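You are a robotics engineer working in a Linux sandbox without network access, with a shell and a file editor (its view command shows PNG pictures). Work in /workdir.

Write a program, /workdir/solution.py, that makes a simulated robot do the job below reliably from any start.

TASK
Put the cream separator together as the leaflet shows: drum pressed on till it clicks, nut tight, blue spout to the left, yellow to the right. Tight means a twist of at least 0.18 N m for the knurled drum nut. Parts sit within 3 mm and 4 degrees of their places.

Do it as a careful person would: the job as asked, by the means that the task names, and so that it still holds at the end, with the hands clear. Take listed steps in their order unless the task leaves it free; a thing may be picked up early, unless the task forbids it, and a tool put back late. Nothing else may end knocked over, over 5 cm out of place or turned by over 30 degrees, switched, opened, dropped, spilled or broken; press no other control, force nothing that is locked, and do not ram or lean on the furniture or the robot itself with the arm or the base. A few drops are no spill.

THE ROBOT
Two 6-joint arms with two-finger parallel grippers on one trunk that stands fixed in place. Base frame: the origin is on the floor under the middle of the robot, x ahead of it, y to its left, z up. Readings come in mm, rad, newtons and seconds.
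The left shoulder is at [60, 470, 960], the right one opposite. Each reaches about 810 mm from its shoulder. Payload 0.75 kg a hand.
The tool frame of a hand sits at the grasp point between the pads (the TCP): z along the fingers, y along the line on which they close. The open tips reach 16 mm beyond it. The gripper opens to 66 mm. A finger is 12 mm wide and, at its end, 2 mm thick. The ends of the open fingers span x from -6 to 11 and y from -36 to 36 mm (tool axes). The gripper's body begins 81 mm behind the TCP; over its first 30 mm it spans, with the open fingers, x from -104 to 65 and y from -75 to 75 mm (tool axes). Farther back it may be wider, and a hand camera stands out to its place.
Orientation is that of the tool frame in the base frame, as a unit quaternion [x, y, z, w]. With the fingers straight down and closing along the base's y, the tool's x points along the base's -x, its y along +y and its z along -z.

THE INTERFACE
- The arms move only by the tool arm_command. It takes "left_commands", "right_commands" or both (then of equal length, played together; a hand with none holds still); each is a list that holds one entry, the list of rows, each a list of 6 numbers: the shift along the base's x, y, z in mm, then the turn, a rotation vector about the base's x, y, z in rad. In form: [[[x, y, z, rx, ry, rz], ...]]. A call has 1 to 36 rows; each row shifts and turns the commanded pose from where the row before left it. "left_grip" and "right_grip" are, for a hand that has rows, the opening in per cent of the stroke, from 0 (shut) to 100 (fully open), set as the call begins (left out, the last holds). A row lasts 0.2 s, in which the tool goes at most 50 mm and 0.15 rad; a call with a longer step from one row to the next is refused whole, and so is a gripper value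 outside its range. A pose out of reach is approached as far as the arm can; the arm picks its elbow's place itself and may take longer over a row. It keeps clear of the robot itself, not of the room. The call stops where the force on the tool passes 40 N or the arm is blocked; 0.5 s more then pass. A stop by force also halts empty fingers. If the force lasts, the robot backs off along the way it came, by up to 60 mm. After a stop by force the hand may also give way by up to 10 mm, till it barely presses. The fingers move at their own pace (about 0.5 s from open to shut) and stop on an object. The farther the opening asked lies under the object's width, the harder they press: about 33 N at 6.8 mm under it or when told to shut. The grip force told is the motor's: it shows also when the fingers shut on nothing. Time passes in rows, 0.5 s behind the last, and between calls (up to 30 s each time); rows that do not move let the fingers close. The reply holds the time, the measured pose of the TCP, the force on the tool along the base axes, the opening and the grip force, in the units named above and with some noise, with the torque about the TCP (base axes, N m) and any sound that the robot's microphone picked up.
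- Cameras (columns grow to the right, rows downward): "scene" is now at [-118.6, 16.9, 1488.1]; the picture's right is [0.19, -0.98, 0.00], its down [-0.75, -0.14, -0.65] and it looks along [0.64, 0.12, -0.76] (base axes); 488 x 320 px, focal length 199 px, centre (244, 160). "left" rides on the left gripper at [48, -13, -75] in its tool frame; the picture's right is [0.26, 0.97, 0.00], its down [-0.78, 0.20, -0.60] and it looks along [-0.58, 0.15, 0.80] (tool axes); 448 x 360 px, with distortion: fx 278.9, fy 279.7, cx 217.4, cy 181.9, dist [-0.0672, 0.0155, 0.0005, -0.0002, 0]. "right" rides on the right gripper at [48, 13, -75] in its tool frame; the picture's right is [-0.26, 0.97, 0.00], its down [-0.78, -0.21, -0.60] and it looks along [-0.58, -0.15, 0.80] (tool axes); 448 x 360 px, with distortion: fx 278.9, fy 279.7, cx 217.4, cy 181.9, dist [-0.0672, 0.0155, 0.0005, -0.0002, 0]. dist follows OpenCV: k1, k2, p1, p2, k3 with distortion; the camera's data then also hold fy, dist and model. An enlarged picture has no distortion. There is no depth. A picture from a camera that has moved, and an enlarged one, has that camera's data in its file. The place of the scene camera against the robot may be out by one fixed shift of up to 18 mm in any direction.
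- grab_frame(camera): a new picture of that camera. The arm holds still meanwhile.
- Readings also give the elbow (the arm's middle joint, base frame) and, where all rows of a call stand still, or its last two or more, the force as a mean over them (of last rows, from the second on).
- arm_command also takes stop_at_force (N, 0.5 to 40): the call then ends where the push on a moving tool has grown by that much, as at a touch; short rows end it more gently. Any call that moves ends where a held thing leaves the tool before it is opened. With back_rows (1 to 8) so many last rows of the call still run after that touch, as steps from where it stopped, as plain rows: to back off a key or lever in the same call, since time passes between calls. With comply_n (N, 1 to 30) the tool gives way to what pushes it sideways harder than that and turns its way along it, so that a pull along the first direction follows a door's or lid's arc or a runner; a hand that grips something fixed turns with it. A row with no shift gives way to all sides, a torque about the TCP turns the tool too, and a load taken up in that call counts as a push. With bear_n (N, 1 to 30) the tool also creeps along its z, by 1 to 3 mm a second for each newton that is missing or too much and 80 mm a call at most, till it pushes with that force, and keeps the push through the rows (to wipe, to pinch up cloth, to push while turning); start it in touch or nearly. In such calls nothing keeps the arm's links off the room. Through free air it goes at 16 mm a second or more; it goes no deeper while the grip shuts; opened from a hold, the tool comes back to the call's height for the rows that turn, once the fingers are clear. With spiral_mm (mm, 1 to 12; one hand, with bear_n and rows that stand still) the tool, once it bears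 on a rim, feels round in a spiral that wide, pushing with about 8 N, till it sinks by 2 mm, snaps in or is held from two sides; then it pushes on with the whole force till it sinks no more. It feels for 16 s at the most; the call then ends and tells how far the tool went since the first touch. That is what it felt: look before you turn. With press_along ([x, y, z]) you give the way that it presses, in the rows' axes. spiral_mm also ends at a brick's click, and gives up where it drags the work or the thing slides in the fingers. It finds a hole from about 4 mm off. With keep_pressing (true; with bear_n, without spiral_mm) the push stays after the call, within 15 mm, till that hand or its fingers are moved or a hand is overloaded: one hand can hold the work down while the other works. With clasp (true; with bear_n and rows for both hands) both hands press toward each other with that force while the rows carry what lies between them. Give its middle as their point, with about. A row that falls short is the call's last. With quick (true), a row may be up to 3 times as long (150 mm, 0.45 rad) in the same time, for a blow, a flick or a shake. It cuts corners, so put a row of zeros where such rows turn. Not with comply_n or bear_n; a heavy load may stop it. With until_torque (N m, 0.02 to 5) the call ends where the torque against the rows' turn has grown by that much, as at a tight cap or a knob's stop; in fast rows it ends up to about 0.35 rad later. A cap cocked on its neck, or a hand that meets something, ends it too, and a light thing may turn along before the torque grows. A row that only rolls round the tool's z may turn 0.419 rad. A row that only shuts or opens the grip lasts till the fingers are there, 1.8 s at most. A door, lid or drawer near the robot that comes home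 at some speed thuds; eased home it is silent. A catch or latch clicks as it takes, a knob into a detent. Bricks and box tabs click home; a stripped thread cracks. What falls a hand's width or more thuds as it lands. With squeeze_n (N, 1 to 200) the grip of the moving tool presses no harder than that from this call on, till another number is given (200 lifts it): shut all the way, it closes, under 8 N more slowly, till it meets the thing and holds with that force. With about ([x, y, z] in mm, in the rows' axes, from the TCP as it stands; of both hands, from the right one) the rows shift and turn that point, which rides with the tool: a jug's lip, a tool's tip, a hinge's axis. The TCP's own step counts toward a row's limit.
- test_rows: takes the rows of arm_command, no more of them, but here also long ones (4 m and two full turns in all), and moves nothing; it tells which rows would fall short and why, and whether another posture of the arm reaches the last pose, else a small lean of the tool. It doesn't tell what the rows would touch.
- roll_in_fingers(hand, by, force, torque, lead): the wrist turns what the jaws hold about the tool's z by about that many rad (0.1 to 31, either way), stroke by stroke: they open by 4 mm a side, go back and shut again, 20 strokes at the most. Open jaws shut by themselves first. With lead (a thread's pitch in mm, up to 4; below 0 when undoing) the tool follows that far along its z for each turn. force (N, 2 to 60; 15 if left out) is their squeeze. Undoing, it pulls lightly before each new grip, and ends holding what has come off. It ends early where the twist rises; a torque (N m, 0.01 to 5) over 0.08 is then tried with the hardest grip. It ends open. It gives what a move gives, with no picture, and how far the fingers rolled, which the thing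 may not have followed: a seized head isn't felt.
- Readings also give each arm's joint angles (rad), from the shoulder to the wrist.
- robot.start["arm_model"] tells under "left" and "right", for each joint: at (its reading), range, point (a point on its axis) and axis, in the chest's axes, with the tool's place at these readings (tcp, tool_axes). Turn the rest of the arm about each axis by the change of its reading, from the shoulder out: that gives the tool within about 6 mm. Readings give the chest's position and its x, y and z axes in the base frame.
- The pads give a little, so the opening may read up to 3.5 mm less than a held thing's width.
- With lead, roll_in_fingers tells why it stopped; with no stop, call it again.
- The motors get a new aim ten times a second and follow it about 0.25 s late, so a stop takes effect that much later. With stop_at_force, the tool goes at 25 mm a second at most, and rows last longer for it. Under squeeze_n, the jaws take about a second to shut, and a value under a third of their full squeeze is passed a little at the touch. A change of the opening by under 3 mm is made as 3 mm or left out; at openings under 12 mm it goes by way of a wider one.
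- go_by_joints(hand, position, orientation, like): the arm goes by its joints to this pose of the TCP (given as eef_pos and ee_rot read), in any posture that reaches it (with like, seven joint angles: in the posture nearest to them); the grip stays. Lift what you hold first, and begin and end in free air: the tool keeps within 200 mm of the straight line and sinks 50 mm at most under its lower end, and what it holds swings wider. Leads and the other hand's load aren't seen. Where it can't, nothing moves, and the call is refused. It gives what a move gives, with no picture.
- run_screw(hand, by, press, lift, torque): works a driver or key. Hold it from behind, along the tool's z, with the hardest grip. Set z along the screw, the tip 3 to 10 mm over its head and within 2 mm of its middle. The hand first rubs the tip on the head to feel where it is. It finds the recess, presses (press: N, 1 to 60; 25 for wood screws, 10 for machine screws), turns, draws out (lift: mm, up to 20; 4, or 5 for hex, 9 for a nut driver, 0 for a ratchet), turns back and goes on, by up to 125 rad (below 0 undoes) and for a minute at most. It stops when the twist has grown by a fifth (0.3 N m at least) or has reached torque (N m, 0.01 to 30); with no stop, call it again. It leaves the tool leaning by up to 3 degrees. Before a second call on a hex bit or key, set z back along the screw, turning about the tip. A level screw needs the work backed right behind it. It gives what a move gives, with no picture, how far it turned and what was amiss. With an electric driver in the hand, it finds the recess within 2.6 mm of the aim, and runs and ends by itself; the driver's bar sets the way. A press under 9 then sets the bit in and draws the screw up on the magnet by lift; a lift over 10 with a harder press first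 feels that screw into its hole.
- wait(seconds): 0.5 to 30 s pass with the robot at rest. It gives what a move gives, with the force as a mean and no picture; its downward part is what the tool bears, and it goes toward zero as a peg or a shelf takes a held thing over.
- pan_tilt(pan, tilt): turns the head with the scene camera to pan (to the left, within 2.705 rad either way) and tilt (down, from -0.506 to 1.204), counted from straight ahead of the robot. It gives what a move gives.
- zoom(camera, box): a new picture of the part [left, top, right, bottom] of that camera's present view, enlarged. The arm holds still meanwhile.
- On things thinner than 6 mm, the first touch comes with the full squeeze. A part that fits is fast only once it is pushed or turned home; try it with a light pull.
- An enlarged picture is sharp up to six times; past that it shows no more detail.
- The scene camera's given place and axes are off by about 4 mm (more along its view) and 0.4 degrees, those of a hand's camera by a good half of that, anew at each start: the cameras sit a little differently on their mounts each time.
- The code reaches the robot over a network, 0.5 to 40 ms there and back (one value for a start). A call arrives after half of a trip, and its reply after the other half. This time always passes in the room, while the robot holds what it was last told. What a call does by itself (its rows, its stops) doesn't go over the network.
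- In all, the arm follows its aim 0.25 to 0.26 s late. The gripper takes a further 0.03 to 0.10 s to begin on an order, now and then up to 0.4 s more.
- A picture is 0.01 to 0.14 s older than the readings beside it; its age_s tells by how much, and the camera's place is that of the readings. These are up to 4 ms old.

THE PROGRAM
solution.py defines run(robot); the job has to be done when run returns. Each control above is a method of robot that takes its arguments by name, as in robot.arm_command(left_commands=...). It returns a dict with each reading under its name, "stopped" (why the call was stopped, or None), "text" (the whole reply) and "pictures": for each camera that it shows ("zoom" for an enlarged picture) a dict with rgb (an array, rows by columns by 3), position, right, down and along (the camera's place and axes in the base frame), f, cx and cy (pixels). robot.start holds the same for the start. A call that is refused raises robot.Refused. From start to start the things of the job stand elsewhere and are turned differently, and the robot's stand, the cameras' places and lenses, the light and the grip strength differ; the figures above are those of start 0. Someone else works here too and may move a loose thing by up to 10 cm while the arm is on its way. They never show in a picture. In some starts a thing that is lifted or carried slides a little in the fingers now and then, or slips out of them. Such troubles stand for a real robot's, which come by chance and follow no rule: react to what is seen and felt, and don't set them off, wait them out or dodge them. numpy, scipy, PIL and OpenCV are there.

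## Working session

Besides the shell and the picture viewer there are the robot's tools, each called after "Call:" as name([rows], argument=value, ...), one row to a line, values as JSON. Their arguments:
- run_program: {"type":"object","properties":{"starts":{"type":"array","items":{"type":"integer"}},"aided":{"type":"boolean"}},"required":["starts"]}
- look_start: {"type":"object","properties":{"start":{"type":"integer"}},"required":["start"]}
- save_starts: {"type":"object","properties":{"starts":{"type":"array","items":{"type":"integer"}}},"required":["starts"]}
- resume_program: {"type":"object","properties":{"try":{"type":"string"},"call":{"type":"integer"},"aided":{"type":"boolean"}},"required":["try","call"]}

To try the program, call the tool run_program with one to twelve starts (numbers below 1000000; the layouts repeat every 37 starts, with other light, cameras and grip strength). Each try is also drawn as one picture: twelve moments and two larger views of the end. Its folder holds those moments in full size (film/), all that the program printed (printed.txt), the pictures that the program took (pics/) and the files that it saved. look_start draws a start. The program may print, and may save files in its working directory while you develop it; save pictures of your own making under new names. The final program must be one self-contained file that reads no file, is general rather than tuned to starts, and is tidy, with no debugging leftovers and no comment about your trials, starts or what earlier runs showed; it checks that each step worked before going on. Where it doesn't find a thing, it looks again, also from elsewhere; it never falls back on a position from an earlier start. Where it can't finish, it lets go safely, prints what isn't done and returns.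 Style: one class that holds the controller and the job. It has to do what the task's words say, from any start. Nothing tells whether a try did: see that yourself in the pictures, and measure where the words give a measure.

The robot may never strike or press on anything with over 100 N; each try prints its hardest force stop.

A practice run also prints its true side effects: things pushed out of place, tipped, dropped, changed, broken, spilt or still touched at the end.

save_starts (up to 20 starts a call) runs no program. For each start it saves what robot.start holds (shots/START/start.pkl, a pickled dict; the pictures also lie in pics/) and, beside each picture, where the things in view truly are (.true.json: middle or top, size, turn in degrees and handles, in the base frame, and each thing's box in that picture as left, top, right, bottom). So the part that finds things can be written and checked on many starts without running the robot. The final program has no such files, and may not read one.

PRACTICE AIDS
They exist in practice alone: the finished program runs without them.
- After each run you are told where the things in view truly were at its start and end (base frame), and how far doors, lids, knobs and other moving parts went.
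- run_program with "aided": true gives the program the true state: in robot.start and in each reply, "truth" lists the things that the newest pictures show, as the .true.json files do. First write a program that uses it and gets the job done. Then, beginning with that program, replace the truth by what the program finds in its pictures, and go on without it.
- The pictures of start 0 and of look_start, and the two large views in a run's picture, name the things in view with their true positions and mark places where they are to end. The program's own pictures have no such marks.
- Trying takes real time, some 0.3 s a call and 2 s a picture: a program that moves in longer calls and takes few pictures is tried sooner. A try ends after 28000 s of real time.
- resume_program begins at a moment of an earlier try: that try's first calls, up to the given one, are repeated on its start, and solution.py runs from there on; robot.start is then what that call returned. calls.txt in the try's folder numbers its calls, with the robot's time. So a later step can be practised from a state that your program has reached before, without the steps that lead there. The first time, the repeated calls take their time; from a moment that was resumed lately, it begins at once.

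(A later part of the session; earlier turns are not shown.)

```bash
cd /workdir; ls; wc -l src/*.py; cat build.py; cat src/a_head.py src/b_shapes.py
```

```text
__pycache__
build.py
bundle.pkl
collect.py
fit0.py
fit1.py
fr4.py
kin.py
lib0.py
mont.py
mosaic.py
off.py
old
pics
runs
sep.py
shapes0.py
shots
solution.py
src
start0
t1.py
t2.py
t3.py
t4.py
t5.py
t6.py
tab2.py
trk.py
v
  133 src/a_head.py
  151 src/b_shapes.py
  101 src/c_pictures.py
   65 src/d_consts.py
   92 src/e_state.py
  110 src/f_fit.py
  137 src/g_find.py
  142 src/h_motion.py
  115 src/i_plan.py
 1046 total
import glob
def build():
    s=''.join(open(f).read() for f in sorted(glob.glob('/workdir/src/*.py')))
    open('/workdir/sep.py','w').write(s)
if __name__=='__main__': build()
"""Puts the cream separator together, guided by the head camera and both hand cameras.

Lengths are in mm, angles in rad, poses are 4 x 4 matrices. One filter holds everything that is
uncertain (camera errors, arm errors, the poses of the parts) and is fed by matching the outlines
of the parts' shapes against the edges in the pictures.
"""
import itertools
from types import SimpleNamespace as Record

import cv2
import numpy as np
from numpy.linalg import inv, norm
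from scipy.spatial import ConvexHull, cKDTree
from scipy.spatial.transform import Rotation

PI = np.pi
UP = np.array([0.0, 0.0, 1.0])


# ---------------------------------------------------------------- poses

def frame(shift=(0, 0, 0), turn=(0, 0, 0)):
    pose = np.eye(4)
    pose[:3, :3] = cv2.Rodrigues(np.array(turn, float))[0]
    pose[:3, 3] = shift
    return pose


def twist(step):
    return frame(step[:3], step[3:])


def untwist(pose):
    return np.r_[pose[:3, 3], Rotation.from_matrix(pose[:3, :3]).as_rotvec()]


def about(axis, angle):
    """Turns about a coordinate axis, for one angle or an array of them."""
    i, j = (axis + 1) % 3, (axis + 2) % 3
    pose = np.zeros(np.shape(angle) + (4, 4))
    pose[..., axis, axis] = pose[..., 3, 3] = 1
    pose[..., i, i] = pose[..., j, j] = np.cos(angle)
    pose[..., j, i] = np.sin(angle)
    pose[..., i, j] = -np.sin(angle)
    return pose


def moved(pose, points):
    return points @ pose[:3, :3].T + pose[:3, 3]


def raised(pose, height):
    return frame(height * UP) @ pose


def unit(vectors):
    return vectors / (norm(vectors, axis=-1, keepdims=True) + 1e-12)


def lean(pose):
    return np.arccos(np.clip(pose[2, 2], -1, 1))


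def tool_pointing(heading, tilt):
    """The tool turned to a heading and tilted outward from straight down, closing level."""
    return about(2, heading) @ about(1, PI - tilt)


# ---------------------------------------------------------------- the arms

SHOULDERS = {"left": (60, 470, 960), "right": (60, -470, 960)}
OTHER = {"left": "right", "right": "left"}
SIDE = {"left": 1, "right": -1}
UPPER_ARM, FOREARM, WRIST_TO_TCP, ELBOW_BEND = 305.9, 300.0, 199.7, 0.1964
FLANGE = frame((WRIST_TO_TCP, 0, 0), (0, PI / 2, 0))
JOINT_AXES = (2, 1, 1, 0, 1, 2)
JOINT_LOW = np.array([-2.0, -1.5, 0.53, -2.6, 0.22, -2.7])
JOINT_HIGH = np.array([2.0, 1.15, 2.8, 2.6, 2.1, 2.7])
JOINT_GIVE = np.array([2.8, 2.8, 2.8, 12, 10, 10]) / 1000      # rad per N m
JOINT_PLAY = np.array([4.3, 4, 7, 2.5, 2, 4.5]) / 1000         # rad that friction holds back
STROKE = 66.0
TRUNK_FRONT, TRUNK_TOP = 190.0, 850.0


def link_frames(q):
    """The frames of the six links in the shoulder's axes; the last is the tool's."""
    waist = about(2, q[0])
    upper = waist @ about(1, q[1] + ELBOW_BEND - PI / 2)
    fore = upper @ frame((UPPER_ARM, 0, 0), (0, q[2] - ELBOW_BEND, 0))
    roll = fore @ frame((FOREARM, 0, 0), (q[3], 0, 0))
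    pitch = roll @ about(1, q[4])
    return [waist, upper, fore, roll, pitch, pitch @ about(0, q[5]) @ FLANGE]


def joint_angles(tool):
    """Joint angles for tool poses in the shoulder's axes; out of reach gives a straight elbow."""
    wrist = tool[..., :3, 3] - WRIST_TO_TCP * tool[..., :3, 2]
    span = norm(wrist, axis=-1)
    rise = np.arcsin(wrist[..., 2] / span)
    waist = np.arctan2(wrist[..., 1], wrist[..., 0])
    inner, outer = (np.arccos(np.clip((a * a + span ** 2 - b * b) / (2 * a * span), -1, 1))
                    for a, b in ((UPPER_ARM, FOREARM), (FOREARM, UPPER_ARM)))
    rest = about(1, rise - outer) @ about(2, -waist) @ tool @ inv(FLANGE)
    return np.stack([waist, PI / 2 - ELBOW_BEND - rise - inner, inner + outer + ELBOW_BEND,
                     np.arctan2(rest[..., 1, 0], -rest[..., 2, 0]),
                     np.arccos(np.clip(rest[..., 0, 0], -1, 1)),
                     np.arctan2(rest[..., 0, 1], rest[..., 0, 2])], -1)


def joint_torques(links, point, force, first=6):
    """What a force (N) at a point does to the first so many joints, in N m."""
    axes = np.array([link[:3, k] for link, k in zip(links, JOINT_AXES)])
    arms = point - np.array([link[:3, 3] for link in links])
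    return (np.cross(arms, force) * axes).sum(1) * (np.arange(6) < first) / 1000


def weight_torques(links):
    masses = ((0.8, 1, (153, 0, 0)), (0.9, 2, (180, 0, 0)), (0.7, 5, (-8, 0, -115)))
    return sum(joint_torques(links, moved(links[k], np.array(centre)), -9.81 * mass * UP, k + 1)
               for mass, k, centre in masses)


def within_range(q, slack=0.0):
    return ((q > JOINT_LOW - slack) & (q < JOINT_HIGH + slack)).all(-1)


def strain(q):
    """How awkward postures are; infinite beyond the joints' ranges."""
    cost = ((np.maximum(0, 0.95 - q[..., 2]) / 0.3) ** 2 + (np.maximum(0, 0.6 - q[..., 4]) / 0.3) ** 2
            + 0.5 * q[..., 3] ** 2 + 0.15 * q[..., 5] ** 2)
    return np.where(within_range(q), cost, np.inf)


# ---------------------------------------------------------------- shapes

def thinned(points, step):
    """About one point for each cube of the given size, in shuffled order."""
    kept = np.unique(np.round(points / step).astype(int), axis=0, return_index=True)[1]
    return points[np.random.default_rng(0).permutation(kept)]


def lathe(profile, place=np.eye(4)):
    """A body of revolution from (radius, height, whether the crease there shows as an edge)."""
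    profile = np.array(profile, float)
    corners, rings = profile[:, :2], []
    for a, b in zip(corners, corners[1:]):
        for r, z in np.linspace(a, b, int(norm(b - a) / 1.5) + 2):
            angles = np.linspace(0, 2 * PI, int(r * 4.2) + 2)
            rings.append(np.c_[r * np.cos(angles), r * np.sin(angles), np.full(len(angles), z)])
    middle = (corners[:, 1].min() + corners[:, 1].max()) / 2
    return Record(profile=corners, creases=np.flatnonzero(profile[:, 2]), planes=None, place=place,
                  skin=moved(place, np.vstack(rings)), centre=middle * UP,
                  size=norm(corners - (0, middle), axis=1).max())


def block(*sections, step=1.5):
    """The convex body around rectangles, each (z, x from, x to, y from, y to)."""
    corners = np.array([(x, y, s[0]) for s in sections for x in s[1:3] for y in s[3:5]], float)
    hull, skin = ConvexHull(corners), []
    for triangle in corners[hull.simplices]:
        n = int(norm(triangle - triangle[[1, 2, 0]], axis=1).max() / step) + 1
        i, j = np.triu_indices(n + 1)
        skin.append(np.c_[i, j - i, n - j] / n @ triangle)
    centre = corners.mean(0)
    return Record(corners=corners, planes=np.unique(hull.equations.round(5), axis=0), place=np.eye(4),
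                  skin=np.vstack([thinned(np.vstack(skin), step), corners]), centre=centre,
                  size=norm(corners - centre, axis=1).max())


def box(x, y, z, step=1.5):
    return block((z[0], *x, *y), (z[1], *x, *y), step=step)


def tube(length):
    return lathe([(0, 0, 0), (9.6, 0, 0), (9.6, length, 1), (0, length, 0)],
                 frame((0, -60.5, 17), (PI / 2, 0, 0)))


TABLE, BOARD_THICKNESS = 750.0, 8.0
BOARD_HALF = np.array([165.0, 400.0])
SHAPES = {
    "board": [box((-165, 165), (-400, 400), (-0.1, 0), 10)],
    "leaflet": [box((0, 2), (-211, 211), (0, 300), 3)],
    "holder": [lathe([(6.5, 0, 0), (18, 0, 1), (18, 20, 1), (6.5, 20, 1), (6.5, 0, 0)])],
    "motor": [lathe([(0, 0, 0), (74, 0, 0), (76, 8, 1), (75, 29, 0), (69, 70, 0), (65, 95, 0),
                     (60, 100, 1), (60, 118, 1), (56.8, 118, 1), (56.8, 100, 0), (11.7, 100, 0),
                     (11.7, 106, 1), (4.8, 106, 0), (4.8, 123, 0), (4, 124, 1), (0, 124, 0)])],
    "drum": [lathe([(0, 0, 0), (29, 0, 1), (29, 11.3, 1), (24, 11.3, 0), (11, 34, 1), (6.9, 34, 0),
                    (6.9, 55.7, 1), (5.2, 55.7, 0), (5.2, 69, 1), (0, 69, 0)])],
    "cone": [lathe([(24, 0, 0), (26, 0, 1), (13.7, 20, 0), (10.8, 20, 0), (10.8, 34, 1), (7.3, 34, 1),
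                    (7.3, 18, 0), (24, 0, 0)])],
    "cover": [lathe([(27, 0, 0), (29, 0, 1), (29, 7.6, 1), (17.3, 28.2, 1), (17.3, 43, 0), (16.4, 44, 1),
                     (7.3, 44, 1), (7.3, 28, 0), (27, 0, 0)])],
    "nut": [lathe([(5.8, 0, 0), (14.4, 0, 1), (14.4, 10.9, 0), (13.8, 12, 1), (5.8, 12, 1), (5.8, 0, 0)])],
    "blue spout": [lathe([(31, 0, 0), (54.5, 0, 0), (54.5, 6.5, 0), (60, 6.5, 1), (60, 32, 1), (56.8, 32, 1),
                          (56.8, 9.5, 0), (34, 9.5, 0), (34, 25, 1), (31, 25, 1), (31, 0, 1)]), tube(80.5)],
    "yellow spout": [lathe([(21.5, 6, 0), (54.5, 0, 0), (54.5, 6.5, 0), (60, 6.5, 1), (60, 32, 1), (56.8, 32, 1),
                            (56.8, 9.5, 0), (24.9, 9.5, 0), (24.9, 22.4, 1), (21.5, 22.4, 1), (21.5, 6, 1)]),
                     tube(65.5)],
    "chamber": [lathe([(0, 0, 0), (54.5, 0, 0), (54.5, 6.5, 0), (60, 6.5, 1), (60, 42, 1), (56.8, 42, 1),
                       (56.8, 11, 0), (26.5, 11, 0), (26.5, 21.8, 1), (24, 21.8, 1), (24, 11, 0), (0, 11, 0)])],
    "float": [lathe([(0, 0, 0), (21.5, 0, 1), (21.5, 16, 1), (19.5, 18, 1), (4, 18, 0), (4, 23, 1), (0, 23, 0)])],
    "bowl": [lathe([(0, 0, 0), (54, 0, 1), (54, 5.6, 0), (58, 5.6, 0), (92, 42.5, 1), (92, 84, 1), (88.2, 84, 1),
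                    (88.2, 45, 1), (57, 10.5, 1), (11, 10.5, 0), (11, 28, 1), (7.3, 28, 1), (7.3, 10, 0),
                    (0, 10, 0)])],
    "stopper": [lathe([(0, 0, 0), (5.5, 0, 1), (5.5, 14.5, 0), (10, 14.5, 1), (10, 18, 1), (4.5, 18, 0), (4.5, 88, 0),
                       (0, 88, 0)]), box((-21.3, 21.3), (-5.4, 5.4), (88.3, 103.4))],
}

SKINS = {name: np.vstack([body.skin for body in bodies]) for name, bodies in SHAPES.items()}
SPARSE = {name: thinned(skin, 5) for name, skin in SKINS.items()}
ROUND = [name for name, bodies in SHAPES.items() if len(bodies) == 1 and bodies[0].planes is None]

# The hand in tool axes. A finger's pad lies at y = 0.
FINGER = block((16, -1, 8, 0, 2), (0, -6, 11, 0, 8), (-20, -15, 16, 0, 17), (-50, -35, 26, 0, 27),
               (-78, -30, 32, 0, 29), step=4)
PAD = block((16, -1, 8, 0, 0.1), (0, -6, 11, 0, 0.1), (-20, -15, 16, 0, 0.1), step=1).skin
PALM = [block((-100, -20, 15, -76, 76), (-76, -20, 15, -76, 76), step=6),
        box((-38, 33), (-35, 35), (-100, -76), 6), box((-40, 18), (-28, 28), (-140, -100), 6),
        box((-112, -40), (-25, 25), (-140, -93), 6), box((-35, 35), (-35, 35), (-215, -140), 8)]
CAMERA_CASE = {"left": box((33, 65), (-24, -3), (-93, -73), 5), "right": box((33, 65), (3, 24), (-93, -73), 5)}
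CAMERA_MOUNT = {"left": ((48, -13, -75), (-0.58, 0.15, 0.8)), "right": ((48, 13, -75), (-0.58, -0.15, 0.8))}
ARM_LINK = box((-40, 320), (-40, 40), (-40, 40), 12)


def outline(body, eye, step):
    """Points on a body's creases and silhouette seen from eye, with tangents and surface normals."""
    if body.planes is not None:
        parts = [np.zeros((0, 9))]
        for a, b in itertools.combinations(body.corners, 2):
            outward = np.sign((a + b) / 2 - body.centre) * (a == b)
            if np.count_nonzero(outward) == 2 and np.count_nonzero(outward * (eye - a) > 0) == 1:
                n = int(np.clip(norm(b - a) / step, 1, 120))
                points = a + np.outer((np.arange(n) + 0.5) / n, b - a)
                parts.append(np.c_[points, np.tile(np.r_[unit(b - a), unit(outward)], (n, 1))])
        return np.split(np.vstack(parts), 3, axis=1)
    corners = body.profile
    along = unit(np.diff(corners, axis=0))
    outward = along[:, ::-1] * (1, -1)
    at_corner = unit(np.r_[outward[:1], outward] + np.r_[outward, outward[-1:]])
    bearing, rows = np.arctan2(eye[1], eye[0]), [np.zeros((0, 8))]
    for i in body.creases:
        n = int(np.clip(2 * PI * corners[i, 0] / step, 8, 100))
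        rows.append(np.c_[bearing + (np.arange(n) + 0.5) * 2 * PI / n,
                          np.tile([*corners[i], 0, 0, *at_corner[i], 1], (n, 1))])
    for a, b, direction, normal in zip(corners, corners[1:], along, outward):
        if b[1] - a[1] > 2:
            grazing = (a[0] + direction[0] / direction[1] * (eye[2] - a[1])) / (norm(eye[:2]) + 1e-6)
            if abs(grazing) < 0.98:
                n = int(np.clip(norm(b - a) / step, 1, 25))
                places = a + np.outer((np.arange(n) + 0.5) / n, b - a)
                rows += [np.c_[np.full(n, bearing + side * np.arccos(grazing)), places,
                               np.tile([*direction, *normal, 0], (n, 1))] for side in (1, -1)]
    rows = np.vstack(rows)
    c, s = np.cos(rows[:, 0]), np.sin(rows[:, 0])
    points, tangents, normals = (np.c_[rows[:, k] * c, rows[:, k] * s, rows[:, k + 1]] for k in (1, 3, 5))
    return points, tangents + rows[:, 7:] * np.c_[-s, c, 0 * c], normals


def hides(body, points, eye, margin):
    """Which points a body hides from the eye; all in the body's axes."""
    rays = eye - points
    share = np.clip(((body.centre - points) * rays).sum(1) / (rays ** 2).sum(1), 0, 1)
    near = norm(points + share[:, None] * rays - body.centre, axis=1) < body.size + margin
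    if not near.any():
        return near
    p, d = points[near], rays[near]
    if body.planes is not None:
        rate = d @ body.planes[:, :3].T + 1e-9
        t = (margin - p @ body.planes[:, :3].T - body.planes[:, 3]) / rate
        near[near] = np.where(rate < 0, t, 0).max(1).clip(0) < np.where(rate > 0, t, 1).min(1).clip(None, 1)
        return near
    (r0, z0), (dr, dz) = body.profile[:-1].T, np.diff(body.profile, axis=0).T
    dz = np.where(abs(dz) < 1e-3, 1e-3, dz)
    radius, growth = r0 + dr / dz * (p[:, 2:] - z0), dr / dz * d[:, 2:]
    a = (d[:, :2] ** 2).sum(1)[:, None] - growth ** 2 + 1e-12
    b = (p[:, :2] * d[:, :2]).sum(1)[:, None] - radius * growth
    square = b * b - a * ((p[:, :2] ** 2).sum(1)[:, None] - radius ** 2)
    t = (np.multiply.outer((1, -1), np.sqrt(abs(square))) - b) / a
    part = (p[:, 2:] + t * d[:, 2:] - z0) / dz
    near[near] = ((square > 0) & (t > 0) & (t < 1) & (part >= 0) & (part <= 1)).any((0, 2))
    return near
```

```bash
cd /workdir; cat src/c_pictures.py src/d_consts.py src/e_state.py
```

```text
# ---------------------------------------------------------------- pictures

def picture(camera, shot):
    """A camera's picture with its lens data and a field that holds the direction of its edges."""
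    given = frame(shot["position"], Rotation.from_matrix(
        np.c_[shot["right"], shot["down"], shot["along"]]).as_rotvec())
    rgb = np.ascontiguousarray(shot["rgb"][..., :3])
    tones = np.sqrt(rgb.astype(np.float32) / 255 + 0.02)
    tones = cv2.GaussianBlur(2 * tones - tones.mean(2, keepdims=True), (0, 0), 0.8)
    smooth = cv2.GaussianBlur(tones, (0, 0), 0.6)
    slope = (cv2.Sobel(smooth, -1, 1, 0) + 1j * cv2.Sobel(smooth, -1, 0, 1)) / 8
    field = (slope ** 2).sum(2)
    power, across = abs(field), np.angle(field) / 2
    rows, columns = np.indices(power.shape, np.float32)
    noise = np.sqrt(np.median(power[power > 0])) if power.any() else 1.0
    for side in (1, -1):
        field *= power >= cv2.remap(power, columns + side * np.cos(across), rows + side * np.sin(across),
                                    cv2.INTER_LINEAR)
    return Record(camera=camera, given=given, rgb=rgb, tones=tones, noise=noise, blurred={},
                  field=(field / (power + (4 * noise) ** 2)).astype(np.complex64),
                  size=np.array(power.shape[::-1]), bend=shot.get("dist", (0, 0))[:2],
                  focal=np.array([shot["f"], shot.get("fy", shot["f"])]),
                  centre=np.array([shot["cx"], shot["cy"]]) - 0.5)


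def project(pic, points):
    flat = points[..., :2] / np.maximum(points[..., 2:], 1)
    square = np.minimum((flat ** 2).sum(-1, keepdims=True), 2)
    return flat * (1 + pic.bend[0] * square + pic.bend[1] * square ** 2) * pic.focal + pic.centre


def in_picture(pic, points):
    pixels = project(pic, points)
    return (points[:, 2] > 25) & ((pixels > 3) & (pixels < pic.size - 4)).all(1)


def trace(pic, camera, points, tangents):
    """Pixels of outline points, the outline's normals there, and the pixels' rate per mm of shift."""
    local = moved(inv(camera), points)
    pixels = project(pic, local)
    rates = np.stack([project(pic, local + 0.01 * axis) - pixels for axis in camera[:3, :3]], -1) / 0.01
    along = unit((rates @ tangents[..., None])[..., 0])
    return pixels, along[:, ::-1] * (1, -1), rates


def agreement(pic, pixels, normals, blur):
    """How well edges run along outlines, summed over their points; pixels is points x 2 x trials."""
    if blur not in pic.blurred:
        pairs = pic.field.view(np.float32).reshape(pic.field.shape + (2,))
        field = (cv2.GaussianBlur(pairs, (0, 0), blur) * np.float32(2.5 * blur)).view(np.complex64)[..., 0]
        field[[0, -1]] = field[:, [0, -1]] = 0
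        pic.blurred[blur] = (field / np.maximum(abs(field), 1)).ravel()
    columns, rows = ((pixels[:, k] + 0.5).astype(np.int32).clip(0, pic.size[k] - 1) for k in (0, 1))
    wanted = ((normals[:, 0] - 1j * normals[:, 1]) ** 2).astype(np.complex64)
    return (wanted @ pic.blurred[blur][rows * pic.size[0] + columns]).real


def nearest_edges(pic, pixels, normals, reach):
    """The distance along each normal to the likeliest edge, and how clear that edge is."""
    offsets = np.arange(-int(reach) - 2, int(reach) + 2.01, 0.5)
    line = pixels[:, None] + offsets[:, None] * normals[:, None]
    aside = 1.5 * normals[:, None, ::-1] * (1, -1)
    before, middle, after = (cv2.remap(pic.tones, (line + k * aside).astype(np.float32), None, cv2.INTER_LINEAR,
                                       borderMode=cv2.BORDER_REPLICATE) for k in (-1, 0, 1))
    profile = (before + middle + after) / 3
    slope = norm(profile[:, 2:] - profile[:, :-2], axis=2)
    left, peak, right, offsets = slope[:, :-2], slope[:, 1:-1], slope[:, 2:], offsets[2:-2]
    crosswise = norm(after - before, axis=2)[:, 2:-2] / 3
    clear = peak / (peak + 4 * pic.noise) * (
        (peak >= left) & (peak > right) & (peak > 2.5 * pic.noise) & (peak > 2 * crosswise))
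    best = np.arange(len(pixels)), (clear * np.exp(-(offsets / reach) ** 2)).argmax(1)
    shift = 0.25 * (left[best] - right[best]) / (left[best] - 2 * peak[best] + right[best] - 1e-9)
    return offsets[best[1]] + shift.clip(-0.25, 0.25), clear[best]


def unhidden(points, eye, obstacles):
    seen = np.ones(len(points), bool)
    for body, to_body, margin in obstacles:
        if seen.any():
            seen[seen] = ~hides(body, moved(to_body, points[seen]), moved(to_body, eye), margin)
    return seen


def as_obstacles(bodies, pose):
    return [(body, inv(pose @ body.place), 0.0) for body in bodies]


def visible_outline(pic, camera, bodies, pose, obstacles, spacing=5):
    """The outline points of a part that a camera sees, and their tangents, in the part's axes."""
    eye, found = moved(inv(pose), camera[:3, 3]), []
    for body in bodies:
        step = spacing * norm(eye - moved(body.place, body.centre)) / pic.focal[0]
        points, tangents, normals = outline(body, moved(inv(body.place), eye), step)
        found.append(np.c_[moved(body.place, points), tangents @ body.place[:3, :3].T,
                           moved(body.place, points + 0.4 * normals)])
    found = np.vstack(found)
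    found = found[in_picture(pic, moved(inv(camera) @ pose, found[:, :3]))]
    found = found[unhidden(moved(pose, found[:, 6:]), camera[:3, 3], obstacles)]
    return found[:, :3], found[:, 3:6]


# ---------------------------------------------------------------- the job

# The parts in the leaflet's order, each with the height of its foot over the motor's when it is on.
SEATS = {"drum": 106.0, "cone": 120.0, "cover": 117.3, "nut": 161.3, "blue spout": 111.5, "yellow spout": 137.0,
         "chamber": 162.5, "float": 173.5, "bowl": 198.5, "stopper": 212.0}
HEADINGS = {"blue spout": PI, "yellow spout": 0.0, "stopper": PI / 2}
# How far over its seat a part first meets a close fit.
GATES = {"drum": 18, "cone": 24, "cover": 16, "nut": 14, "blue spout": 14, "yellow spout": 7, "chamber": 7,
         "float": 11, "bowl": 6, "stopper": 14}
# Where round parts are held: distance of the place from the axis, its width, the opening for it,
# the height of the fingers' lowest point and of the place's top, and what speaks against it.
HOLDS = {"drum": [(0, 13.8, 34, 37, 55.7, 0)], "cone": [(0, 21.6, 40, 22.5, 34, 0)],
         "cover": [(0, 34.6, 53, 30.5, 43, 0)], "nut": [(0, 28.8, 46, 2.5, 11, 0)],
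         "blue spout": [(58.4, 3.2, 19, 14, 32, 0)],
         "yellow spout": [(0, 49.8, 64, 12.5, 22.4, 0), (58.4, 3.2, 19, 14, 32, 0.5)],
         "chamber": [(0, 53, 65, 14, 21.8, 0.5), (58.4, 3.2, 19, 20, 42, 0)],
         "float": [(0, 43, 55, 7, 16, 0), (0, 8, 22, 19.7, 23, 3)], "bowl": [(90.1, 3.8, 24, 56, 84, 0)]}
DROPS = {"float": 5.5}
WIDE = ("blue spout", "yellow spout", "chamber", "bowl")
LYING = about(0, 1.617)
TURNS = about(2, np.radians(np.arange(0, 360, 10)))
PARKED = {hand: np.array([0.25 * side, -0.55, 1.95, 0, 1.6, 0]) for hand, side in SIDE.items()}
MAP_CORNER, MAP_CELL, MAP_SHAPE = np.array([0.0, -900.0]), 2.0, (520, 900)

SCENE_ERROR = (12, 12, 12, 0.008, 0.008, 0.008)
ARM_ERRORS = {"joints": (0.025, 0.025, 0.025, 0.06, 0.06, 0.06), "base": (15, 15, 12, 0.01, 0.01, 0.01),
              "mount": (2.5, 2.5, 2.5, 0.004, 0.004, 0.004), "slack": (0.6, 0.6, 0.6, 0.003, 0.003, 0.003)}
# Log colours against the board's: brightness, red over blue, green over both.
COLOURS = {"motor": (0.34, -0.44, -0.05), "drum": (-0.35, -0.44, -0.08), "cone": (-0.54, -0.65, 0.35),
           "cover": (-0.28, -0.3, -0.04), "nut": (-0.3, 0.4, 0.13), "blue spout": (-0.41, -1.06, -0.11),
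           "yellow spout": (-0.32, 0.46, 0.27), "chamber": (0.19, -0.46, -0.04), "float": (0.5, -0.56, -0.08),
           "bowl": (-0.22, -0.48, -0.05), "stopper": (-1.1, -0.5, -0.08), "leaflet": (0.3, -0.5, -0.06)}
MATCHED = 0.4           # share of an outline that has to lie on edges


def grips_of(name):
    """The ways to hold a part: kinds of grip, each as tool poses in the part's axes at several turns."""
    kinds = []
    for radius, width, opening, floor, top, cost in HOLDS.get(name, []):
        for tilt in np.radians(np.arange(0, 70 if radius else 115, 7.5)):
            pad = moved(tool_pointing(0, tilt), PAD[PAD[:, 2] > (-20 if tilt < 1.2 else -2)])
            reach = pad[pad[:, 2] < pad[:, 2].min() + top - floor, 0]
            middle = (reach.min() + reach.max()) / 2 if radius else reach.mean()
            for side in {radius, -radius}:
                tool = frame((-middle, side, floor - pad[:, 2].min())) @ tool_pointing(0, tilt)
                kinds.append(Record(tools=TURNS @ tool, opening=opening, cost=cost + 1.5 * tilt ** 2, wall=radius,
                                    width=width + (np.ptp(reach) ** 2 / (8 * radius) if radius else 0),
                                    contact=np.array([0, side, (floor + top) / 2])))
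    if name == "stopper":
        places = [(0, 96, 12, 30, 0, 0), (-12, 96, 12, 30, 0, 0.3), (0, 96, 44, 62, PI / 2, 0.5)]
        places += [(0, height, 9, 26, turn, 2) for height in (70, 45) for turn in np.radians([0, 45, 90, 135])]
        for (along, height, width, opening, turn, cost), depth in itertools.product(places, (8, 3)):
            for tilt in np.radians(np.arange(0 if height > 90 else 45, 136, 7.5)):
                tool = frame((along, 0, height)) @ tool_pointing(0, tilt) @ frame((-3.5, 0, depth - 16))
                kinds.append(Record(tools=about(2, turn + np.array([0, PI])) @ tool, opening=opening, width=width,
                                    cost=cost + 0.5 * tilt ** 2 + (depth < 8), wall=0,
                                    contact=np.array([0, 0, height])))
    return kinds


def map_cells(points):
    cells = ((points[:, :2] - MAP_CORNER) / MAP_CELL).astype(int).clip(0, np.subtract(MAP_SHAPE, 1))
    return cells[:, 0], cells[:, 1]


class Assembler:
    """The controller and the job."""

    def __init__(self, robot):
        self.robot = robot
        self.random = np.random.default_rng(0)
        keys = ["scene", *itertools.product(SIDE, ARM_ERRORS), *SHAPES]
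        self.slot = {key: slice(6 * i, 6 * i + 6) for i, key in enumerate(keys)}
        self.state = np.zeros(6 * len(keys))
        self.cov = np.diag(np.r_[SCENE_ERROR, np.tile(np.ravel(list(ARM_ERRORS.values())), 2),
                                 np.zeros(6 * len(SHAPES))] ** 2)
        self.anchor = {}        # part -> (frame that its error counts in, its pose in that frame)
        self.held = {}          # part -> hand
        self.seated = []
        self.read(robot.start)
        self.looked_from = dict(self.q)
        self.aim = {hand: self.command_for(hand, self.q[hand]) for hand in SIDE}
        self.trim = {hand: np.zeros(6) for hand in SIDE}
        self.opening = {hand: self.now[hand + "_gripper_width"] for hand in SIDE}

    # ------------------------------------------------------------ what is believed

    def read(self, reply):
        self.now = reply
        self.reading = {hand: frame(reply[hand + "_eef_pos"],
                                    Rotation.from_quat(reply[hand + "_ee_rot"]).as_rotvec()) for hand in SIDE}
        self.q = {hand: joint_angles(inv(frame(SHOULDERS[hand])) @ self.reading[hand]) for hand in SIDE}

    def error(self, key, state=None):
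        return (self.state if state is None else state)[self.slot[key]]

    def links(self, hand, q=None, state=None):
        """The true poses of an arm's links at the given joint readings."""
        base = frame(SHOULDERS[hand]) @ twist(self.error((hand, "base"), state))
        links = [base @ link for link in link_frames(
            (self.q[hand] if q is None else q) + self.error((hand, "joints"), state))]
        return links[:5] + [links[5] @ twist(self.error((hand, "slack"), state))]

    def tool(self, hand, state=None):
        return self.links(hand, state=state)[5]

    def solve(self, hand, tools):
        """The joint readings at which the tool truly has the given poses."""
        base = frame(SHOULDERS[hand]) @ twist(self.error((hand, "base")))
        q = joint_angles(inv(base) @ tools @ inv(twist(self.error((hand, "slack")))))
        q[..., 2] = np.where(q[..., 2] < ELBOW_BEND + 0.1, 0, q[..., 2])
        return q - self.error((hand, "joints"))

    def camera(self, pic, state=None):
        if pic.camera == "scene":
            return pic.given @ twist(self.error("scene", state))
        return (self.tool(pic.camera, state) @ inv(self.reading[pic.camera]) @ pic.given
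                @ twist(self.error((pic.camera, "mount"), state)))

    def pose(self, name, state=None):
        pivot, rest = self.anchor[name]
        carrier = self.tool(self.held[name], state) if name in self.held else np.eye(4)
        return carrier @ pivot @ twist(self.error(name, state)) @ rest

    def assume(self, name, pose, spread, hand=None):
        """Begins a new belief about a part: resting, or riding with a hand (spread in tool axes)."""
        self.forget(name)
        if hand:
            self.held[name] = hand
            self.anchor[name] = np.eye(4), inv(self.tool(hand)) @ pose
        else:
            pivot = frame(moved(pose, SHAPES[name][0].centre))
            self.anchor[name] = pivot, inv(pivot) @ pose
        self.cov[self.slot[name], self.slot[name]] = np.diag(np.square(spread))

    def forget(self, name):
        self.held.pop(name, None)
        self.anchor.pop(name, None)
        self.state[self.slot[name]] = self.cov[self.slot[name]] = self.cov[:, self.slot[name]] = 0

    def arm_bodies(self, hand, q=None, width=None):
        """The bodies of an arm with their poses, the two fingers first."""
        links = self.links(hand, q)
        half = (self.now[hand + "_gripper_width"] if width is None else width) / 2
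        fingers = [(FINGER, links[5] @ np.diag([1, side, 1, 1]) @ frame((0, half, 0))) for side in (1, -1)]
        return (fingers + [(body, links[5]) for body in PALM + [CAMERA_CASE[hand]]]
                + [(ARM_LINK, links[1]), (ARM_LINK, links[2])])

    def obstacles(self, pic, state=None):
        """Everything that may hide something from a picture's camera."""
        found = [entry for name in self.anchor for entry in as_obstacles(SHAPES[name], self.pose(name, state))]
        for hand in SIDE:
            shift = np.eye(4) if state is None else self.tool(hand, state) @ inv(self.tool(hand))
            bodies = self.arm_bodies(hand)[:2 if hand == pic.camera else None]
            found += [(body, inv(shift @ pose), 2.5 if body is FINGER else 5.0) for body, pose in bodies]
        return found
```

```bash
cd /workdir; cat src/f_fit.py src/g_find.py
```

```text
    # ------------------------------------------------------------ fitting shapes to pictures

    def sensitivity(self, pose_of, keys, state):
        """How a pose shifts and turns in the room with each entry of the state."""
        rates, back = np.zeros((6, len(state))), inv(pose_of(state))
        for key in keys:
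            for i in range(self.slot[key].start, self.slot[key].stop):
                change = pose_of(state + 1e-6 * (np.arange(len(state)) == i)) @ back - np.eye(4)
                rates[:, i] = change[(0, 1, 2, 2, 0, 1), (3, 3, 3, 1, 2, 0)] / 1e-6
        return rates

    def views(self, pics, names, state):
        """One record for each part in each picture: its visible outline and what moves it there."""
        def arm(hand):
            return [(hand, kind) for kind in ARM_ERRORS] if hand in SIDE else []

        found, part_rates = [], {}
        for pic in pics:
            camera, obstacles = self.camera(pic, state), self.obstacles(pic, state)
            camera_rates = self.sensitivity(lambda s: self.camera(pic, s), arm(pic.camera) or ["scene"], state)
            for name in names:
                pose = self.pose(name, state)
                points, tangents = visible_outline(pic, camera, SHAPES[name], pose, obstacles)
                if len(points) < 8:
                    continue
                if name not in part_rates:
                    part_rates[name] = self.sensitivity(lambda s: self.pose(name, s),
                                                        [name] + arm(self.held.get(name)), state)
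                scale = pic.focal[0] / np.median(norm(moved(pose, points) - camera[:3, 3], axis=1))
                found.append(Record(pic=pic, name=name, points=points, tangents=tangents, scale=scale,
                                    rates=part_rates[name] - camera_rates, quality=0.0))
        return found

    def traced(self, view, state):
        """A view's pixels and normals, and the pixels' rates with the part's shift and turn."""
        pose = self.pose(view.name, state)
        points = moved(pose, view.points)
        pixels, normals, rates = trace(view.pic, self.camera(view.pic, state), points,
                                       view.tangents @ pose[:3, :3].T)
        return pixels, normals, np.concatenate([rates, np.cross(points[:, None], rates)], -1)

    def search(self, views, state):
        """Samples the state within its uncertainty for the one whose outlines lie best on edges."""
        values, vectors = np.linalg.eigh(self.cov)
        root = vectors * np.sqrt(values.clip(0))
        every, parts = 1 + sum(len(view.points) for view in views) // 300, []
        for view in views:
            pixels, normals, rates = (array[::every] for array in self.traced(view, state))
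            parts.append((view.pic, pixels, normals, rates @ (view.rates @ root)))
        across = np.vstack([(normals[..., None] * rates).sum(1) for _, _, normals, rates in parts])
        _, sway, ways = np.linalg.svd(across / np.sqrt(len(across)), full_matrices=False)
        if sway[0] < 1.5:
            return state
        ways, sway = ways[sway > 0.4][:10], sway[sway > 0.4][:10]
        blur = 2 ** int(np.clip(np.log2(sway[0] / 2.5), 1, 3))
        trials = self.random.normal(size=(int(np.clip(300 * np.prod(np.maximum(sway / blur, 1)), 600, 12000)),
                                          len(sway))) * 1.2
        while True:
            trials = trials.astype(np.float32)
            score = sum(agreement(pic, (rates @ ways.T).astype(np.float32) @ trials.T
                                  + pixels[..., None].astype(np.float32), normals, max(blur, 1.2))
                        for pic, pixels, normals, rates in parts) / len(across) - 0.004 * (trials ** 2).sum(1)
            best = trials[np.argsort(-score)[:25]]
            if blur < 1:
                return state + root @ ways.T @ best[0]
            spread = np.minimum(0.6 * blur / sway, 0.6)
            trials = np.vstack([best] + [best + spread * self.random.normal(size=best.shape) for _ in range(30)])
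            blur /= 1.7

    def refine(self, views, state):
        """Pulls the outlines on to the nearest edges; gives the new state and what was learnt."""
        size = len(state)
        for reach in (3.5, 2.5, 2.0):
            rows = []
            for view in views:
                pixels, normals, rates = self.traced(view, state)
                coarse = max(1.0, 0.4 * view.scale)
                gaps, clear = nearest_edges(view.pic, pixels, normals, reach * coarse)
                rows.append((view, (normals[..., None] * rates).sum(1), gaps, clear, coarse))
            start = state
            for _ in range(3):
                information, pull = np.zeros((size, size)), np.zeros(size)
                for view, rates, gaps, clear, coarse in rows:
                    rest = (gaps - rates @ (view.rates @ (state - start))) / coarse
                    view.quality = np.mean((clear > 0) * np.exp(-rest ** 2))
                    weights = (clear / (1 + (rest / (0.3 * reach)) ** 2) ** 2 * min(1, 30 / len(gaps))
                               / (0.3 ** 2 + (0.2 * view.scale) ** 2))
                    own = rates.T @ (rates * weights[:, None])
                    information += view.rates.T @ own @ view.rates
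                    pull += view.rates.T @ (rates.T @ (weights * gaps) + own @ (view.rates @ (start - self.state)))
                state = self.state + np.linalg.solve(np.eye(size) + self.cov @ information, self.cov @ pull)
        return state, information

    def fit(self, pics, names):
        """Updates the belief from the parts that match their pictures; gives all the views."""
        views = self.views(pics, names, self.state)
        if not views:
            return views
        state = self.search(views, self.state)
        if state is not self.state:
            views = self.views(pics, names, state)
        state, information = self.refine(views, state)
        good = [view for view in views if view.quality > MATCHED]
        if good:
            if len(good) < len(views):
                state, information = self.refine(good, state)
            cov = np.linalg.solve(np.eye(len(state)) + self.cov @ information, self.cov)
            self.state, self.cov = state, (cov + cov.T) / 2
        return views

    # ------------------------------------------------------------ finding things

    def ground(self, points):
        """The height of the board or the table under the points."""
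        if "board" not in self.anchor:
            return np.full(points.shape[:-1], TABLE + BOARD_THICKNESS)
        on_board = (abs(points[..., :2] - self.pose("board")[:2, 3]) < BOARD_HALF).all(-1)
        return TABLE + BOARD_THICKNESS * on_board

    def resting(self, name, spot, attitude):
        """The pose of a part with its middle over a spot, lowered on to the ground."""
        pose = frame((*(spot[:2] - moved(attitude, SHAPES[name][0].centre)[:2]), 0)) @ attitude
        points = moved(pose, SPARSE[name])
        return raised(pose, self.ground(spot) - moved(pose, SKINS[name])[:, 2].min()
                      if np.ptp(self.ground(points)) == 0 else (self.ground(points) - points[:, 2]).max())

    def colour(self, pic, name, state):
        camera = self.camera(pic, state)
        points = moved(self.pose(name, state), SPARSE[name][:600])
        points = points + unit(camera[:3, 3] - points)
        points = points[in_picture(pic, moved(inv(camera), points))]
        points = points[unhidden(points, camera[:3, 3], self.obstacles(pic, state))]
        if len(points) < 5:
            return None
        columns, rows = project(pic, moved(inv(camera), points)).round().astype(int).T
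        red, green, blue = np.log(np.median(pic.rgb[rows, columns], 0) + 1.0)
        return np.array([(red + green + blue) / 3, red - blue, green - (red + blue) / 2])

    def colour_match(self, pic, name, state):
        colour, board = (self.colour(pic, key, state) if key in self.anchor else None for key in (name, "board"))
        if colour is None or board is None:
            return 1.0
        return 1 / (1 + norm((colour - board - COLOURS[name]) / (0.8, 0.6, 0.25)) ** 4)

    def unexplained(self, pic):
        """The picture without the edges of the things that are known already."""
        to_camera, covered = inv(self.camera(pic)), np.zeros(pic.field.shape, np.uint8)
        bodies = [(body, self.pose(name)) for name in self.anchor if name != "board" for body in SHAPES[name]]
        for hand in SIDE:
            bodies += self.arm_bodies(hand)[:2 if hand == pic.camera else None]
        for body, pose in bodies:
            points = moved(to_camera @ pose, body.skin[::len(body.skin) // 1500 + 1])
            points = points[(points[:, 2] > 25) & (abs(points[:, :2]).max(1) < 1.3 * points[:, 2])]
            if len(points):
                cv2.fillConvexPoly(covered, cv2.convexHull(project(pic, points).round().astype(np.int32)), 1)
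        field = pic.field * (cv2.dilate(covered, np.ones((5, 5))) == 0)
        return Record(**{**vars(pic), "field": field, "blurred": {}})

    def proposals(self, pic, name, attitudes, low, high):
        """The likeliest resting poses of a part within a rectangle, best first."""
        pic, camera, found = self.unexplained(pic), self.camera(pic), []
        bodies = SHAPES[name][:1] if name.endswith("spout") else SHAPES[name]
        counts = np.ceil((high - low) / 160).astype(int)
        cell = (high - low) / counts
        offsets = np.stack(np.meshgrid(*(np.arange(-c / 2, c / 2, 4) for c in cell), [0]), -1).reshape(-1, 3)
        for index, attitude in itertools.product(np.ndindex(*counts), attitudes):
            spot = np.r_[low + (np.array(index) + 0.5) * cell, 0]
            pose = frame(spot - moved(attitude, bodies[0].centre)) @ attitude
            pose = raised(pose, self.ground(spot) - moved(pose, SPARSE[name])[:, 2].min())
            points, tangents = visible_outline(pic, camera, bodies, pose, as_obstacles(bodies, pose), 7)
            if len(points) < 8:
                continue
            points = moved(pose, points)
            normals = trace(pic, camera, points, tangents @ pose[:3, :3].T)[1]
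            shifts = offsets + np.outer(self.ground(spot + offsets) - self.ground(spot), UP)
            local = (moved(inv(camera), points).astype(np.float32)[:, None]
                     + (shifts @ camera[:3, :3]).astype(np.float32))
            scores = agreement(pic, project(pic, local).transpose(0, 2, 1), normals, 2.5) / (len(points) + 10)
            for _ in range(2):
                best = scores.argmax()
                found.append((scores[best], spot + offsets[best], attitude))
                scores[norm(offsets - offsets[best], axis=1) < 25] = -1
        chosen = []
        for _, spot, attitude in sorted(found, key=lambda entry: -entry[0]):
            if len(chosen) < 10 and all(norm(spot - other) > 15 or abs(attitude - turned).max() > 0.5
                                        for other, turned in chosen):
                chosen.append((spot, attitude))
        return chosen

    def spout_heading(self, pic, name, pose):
        """The pose of a spout, turned so that its tube lies where the picture shows one."""
        def score(trial):
            points, tangents = visible_outline(pic, camera, SHAPES[name][1:], trial,
                                               as_obstacles(SHAPES[name], trial), 3)
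            pixels, normals, _ = trace(pic, camera, moved(trial, points), tangents @ trial[:3, :3].T)
            return agreement(pic, pixels[..., None], normals, 2.5)[0] / (len(points) + 10)

        camera = self.camera(pic)
        return max(pose @ about(2, np.radians(np.arange(0, 360, 3))), key=score)

    def guesses(self, pic, name, spot, attitude):
        """Poses near a proposal with their spreads: lying level, and propped on something."""
        pose = self.resting(name, spot, attitude)
        spin = 0.0 if name in ROUND and abs(attitude[2, 2]) > 0.99 else 0.1
        if name.endswith("spout"):
            pose = self.spout_heading(pic, name, pose)
        level = raised(pose, self.ground(spot) - moved(pose, SKINS[name])[:, 2].min())
        if abs(attitude[2, 2]) < 0.99 and name != "leaflet":
            return [(pose, (5, 5, 4, 0.15, 0.15, 0.1))]
        found = [(level, (5, 5, 0.3, 0.003, 0.003, spin))]
        if name in COLOURS and "board" in self.anchor and name != "leaflet":
            away = spot[:2] - self.pose("board")[:2, 3]
            beyond = abs(away) - BOARD_HALF
            foot = norm(SKINS[name][moved(attitude, SKINS[name])[:, 2] < 1 + moved(
                attitude, SKINS[name])[:, 2].min(), :2], axis=1).max()
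            if -10 < beyond.max() < foot + 10:
                outward = np.r_[np.sign(away) * (beyond == beyond.max()), 0]
                slope = np.arctan(BOARD_THICKNESS / (foot + max(beyond.max(), 0)))
                tipped = frame(turn=slope * np.cross(UP, outward)) @ frame(turn=untwist(pose)[3:])
                found.append((self.resting(name, spot, tipped), (5, 5, 2, 0.08, 0.08, spin)))
        return found

    def find(self, name, pics, attitudes, low, high):
        """Searches a rectangle for a part; the first picture proposes, all of them judge."""
        self.forget(name)
        best, most = None, 0.0
        for spot, attitude in self.proposals(pics[0], name, attitudes, low, high):
            for pose, spread in self.guesses(pics[0], name, spot, attitude):
                self.assume(name, pose, spread)
                views = self.views(pics, [name], self.state)
                if views:
                    state = self.search(views, self.state)
                    views = self.views(pics, [name], state)
                if views:
                    state, _ = self.refine(views, state)
                    count = sum(len(view.points) for view in views)
                    quality = (sum(view.quality * len(view.points) for view in views) / count
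                               * self.colour_match(pics[0], name, state))
                    evidence = (quality - 0.35) * np.sqrt(count)
                    if quality > 0.45 and evidence > max(most, 1.0):
                        best, most = (self.pose(name, state), spread), evidence
                self.forget(name)
        if best:
            self.assume(name, best[0], np.array(best[1]) * 0.6)
            self.fit(pics, [name])
        return most
```

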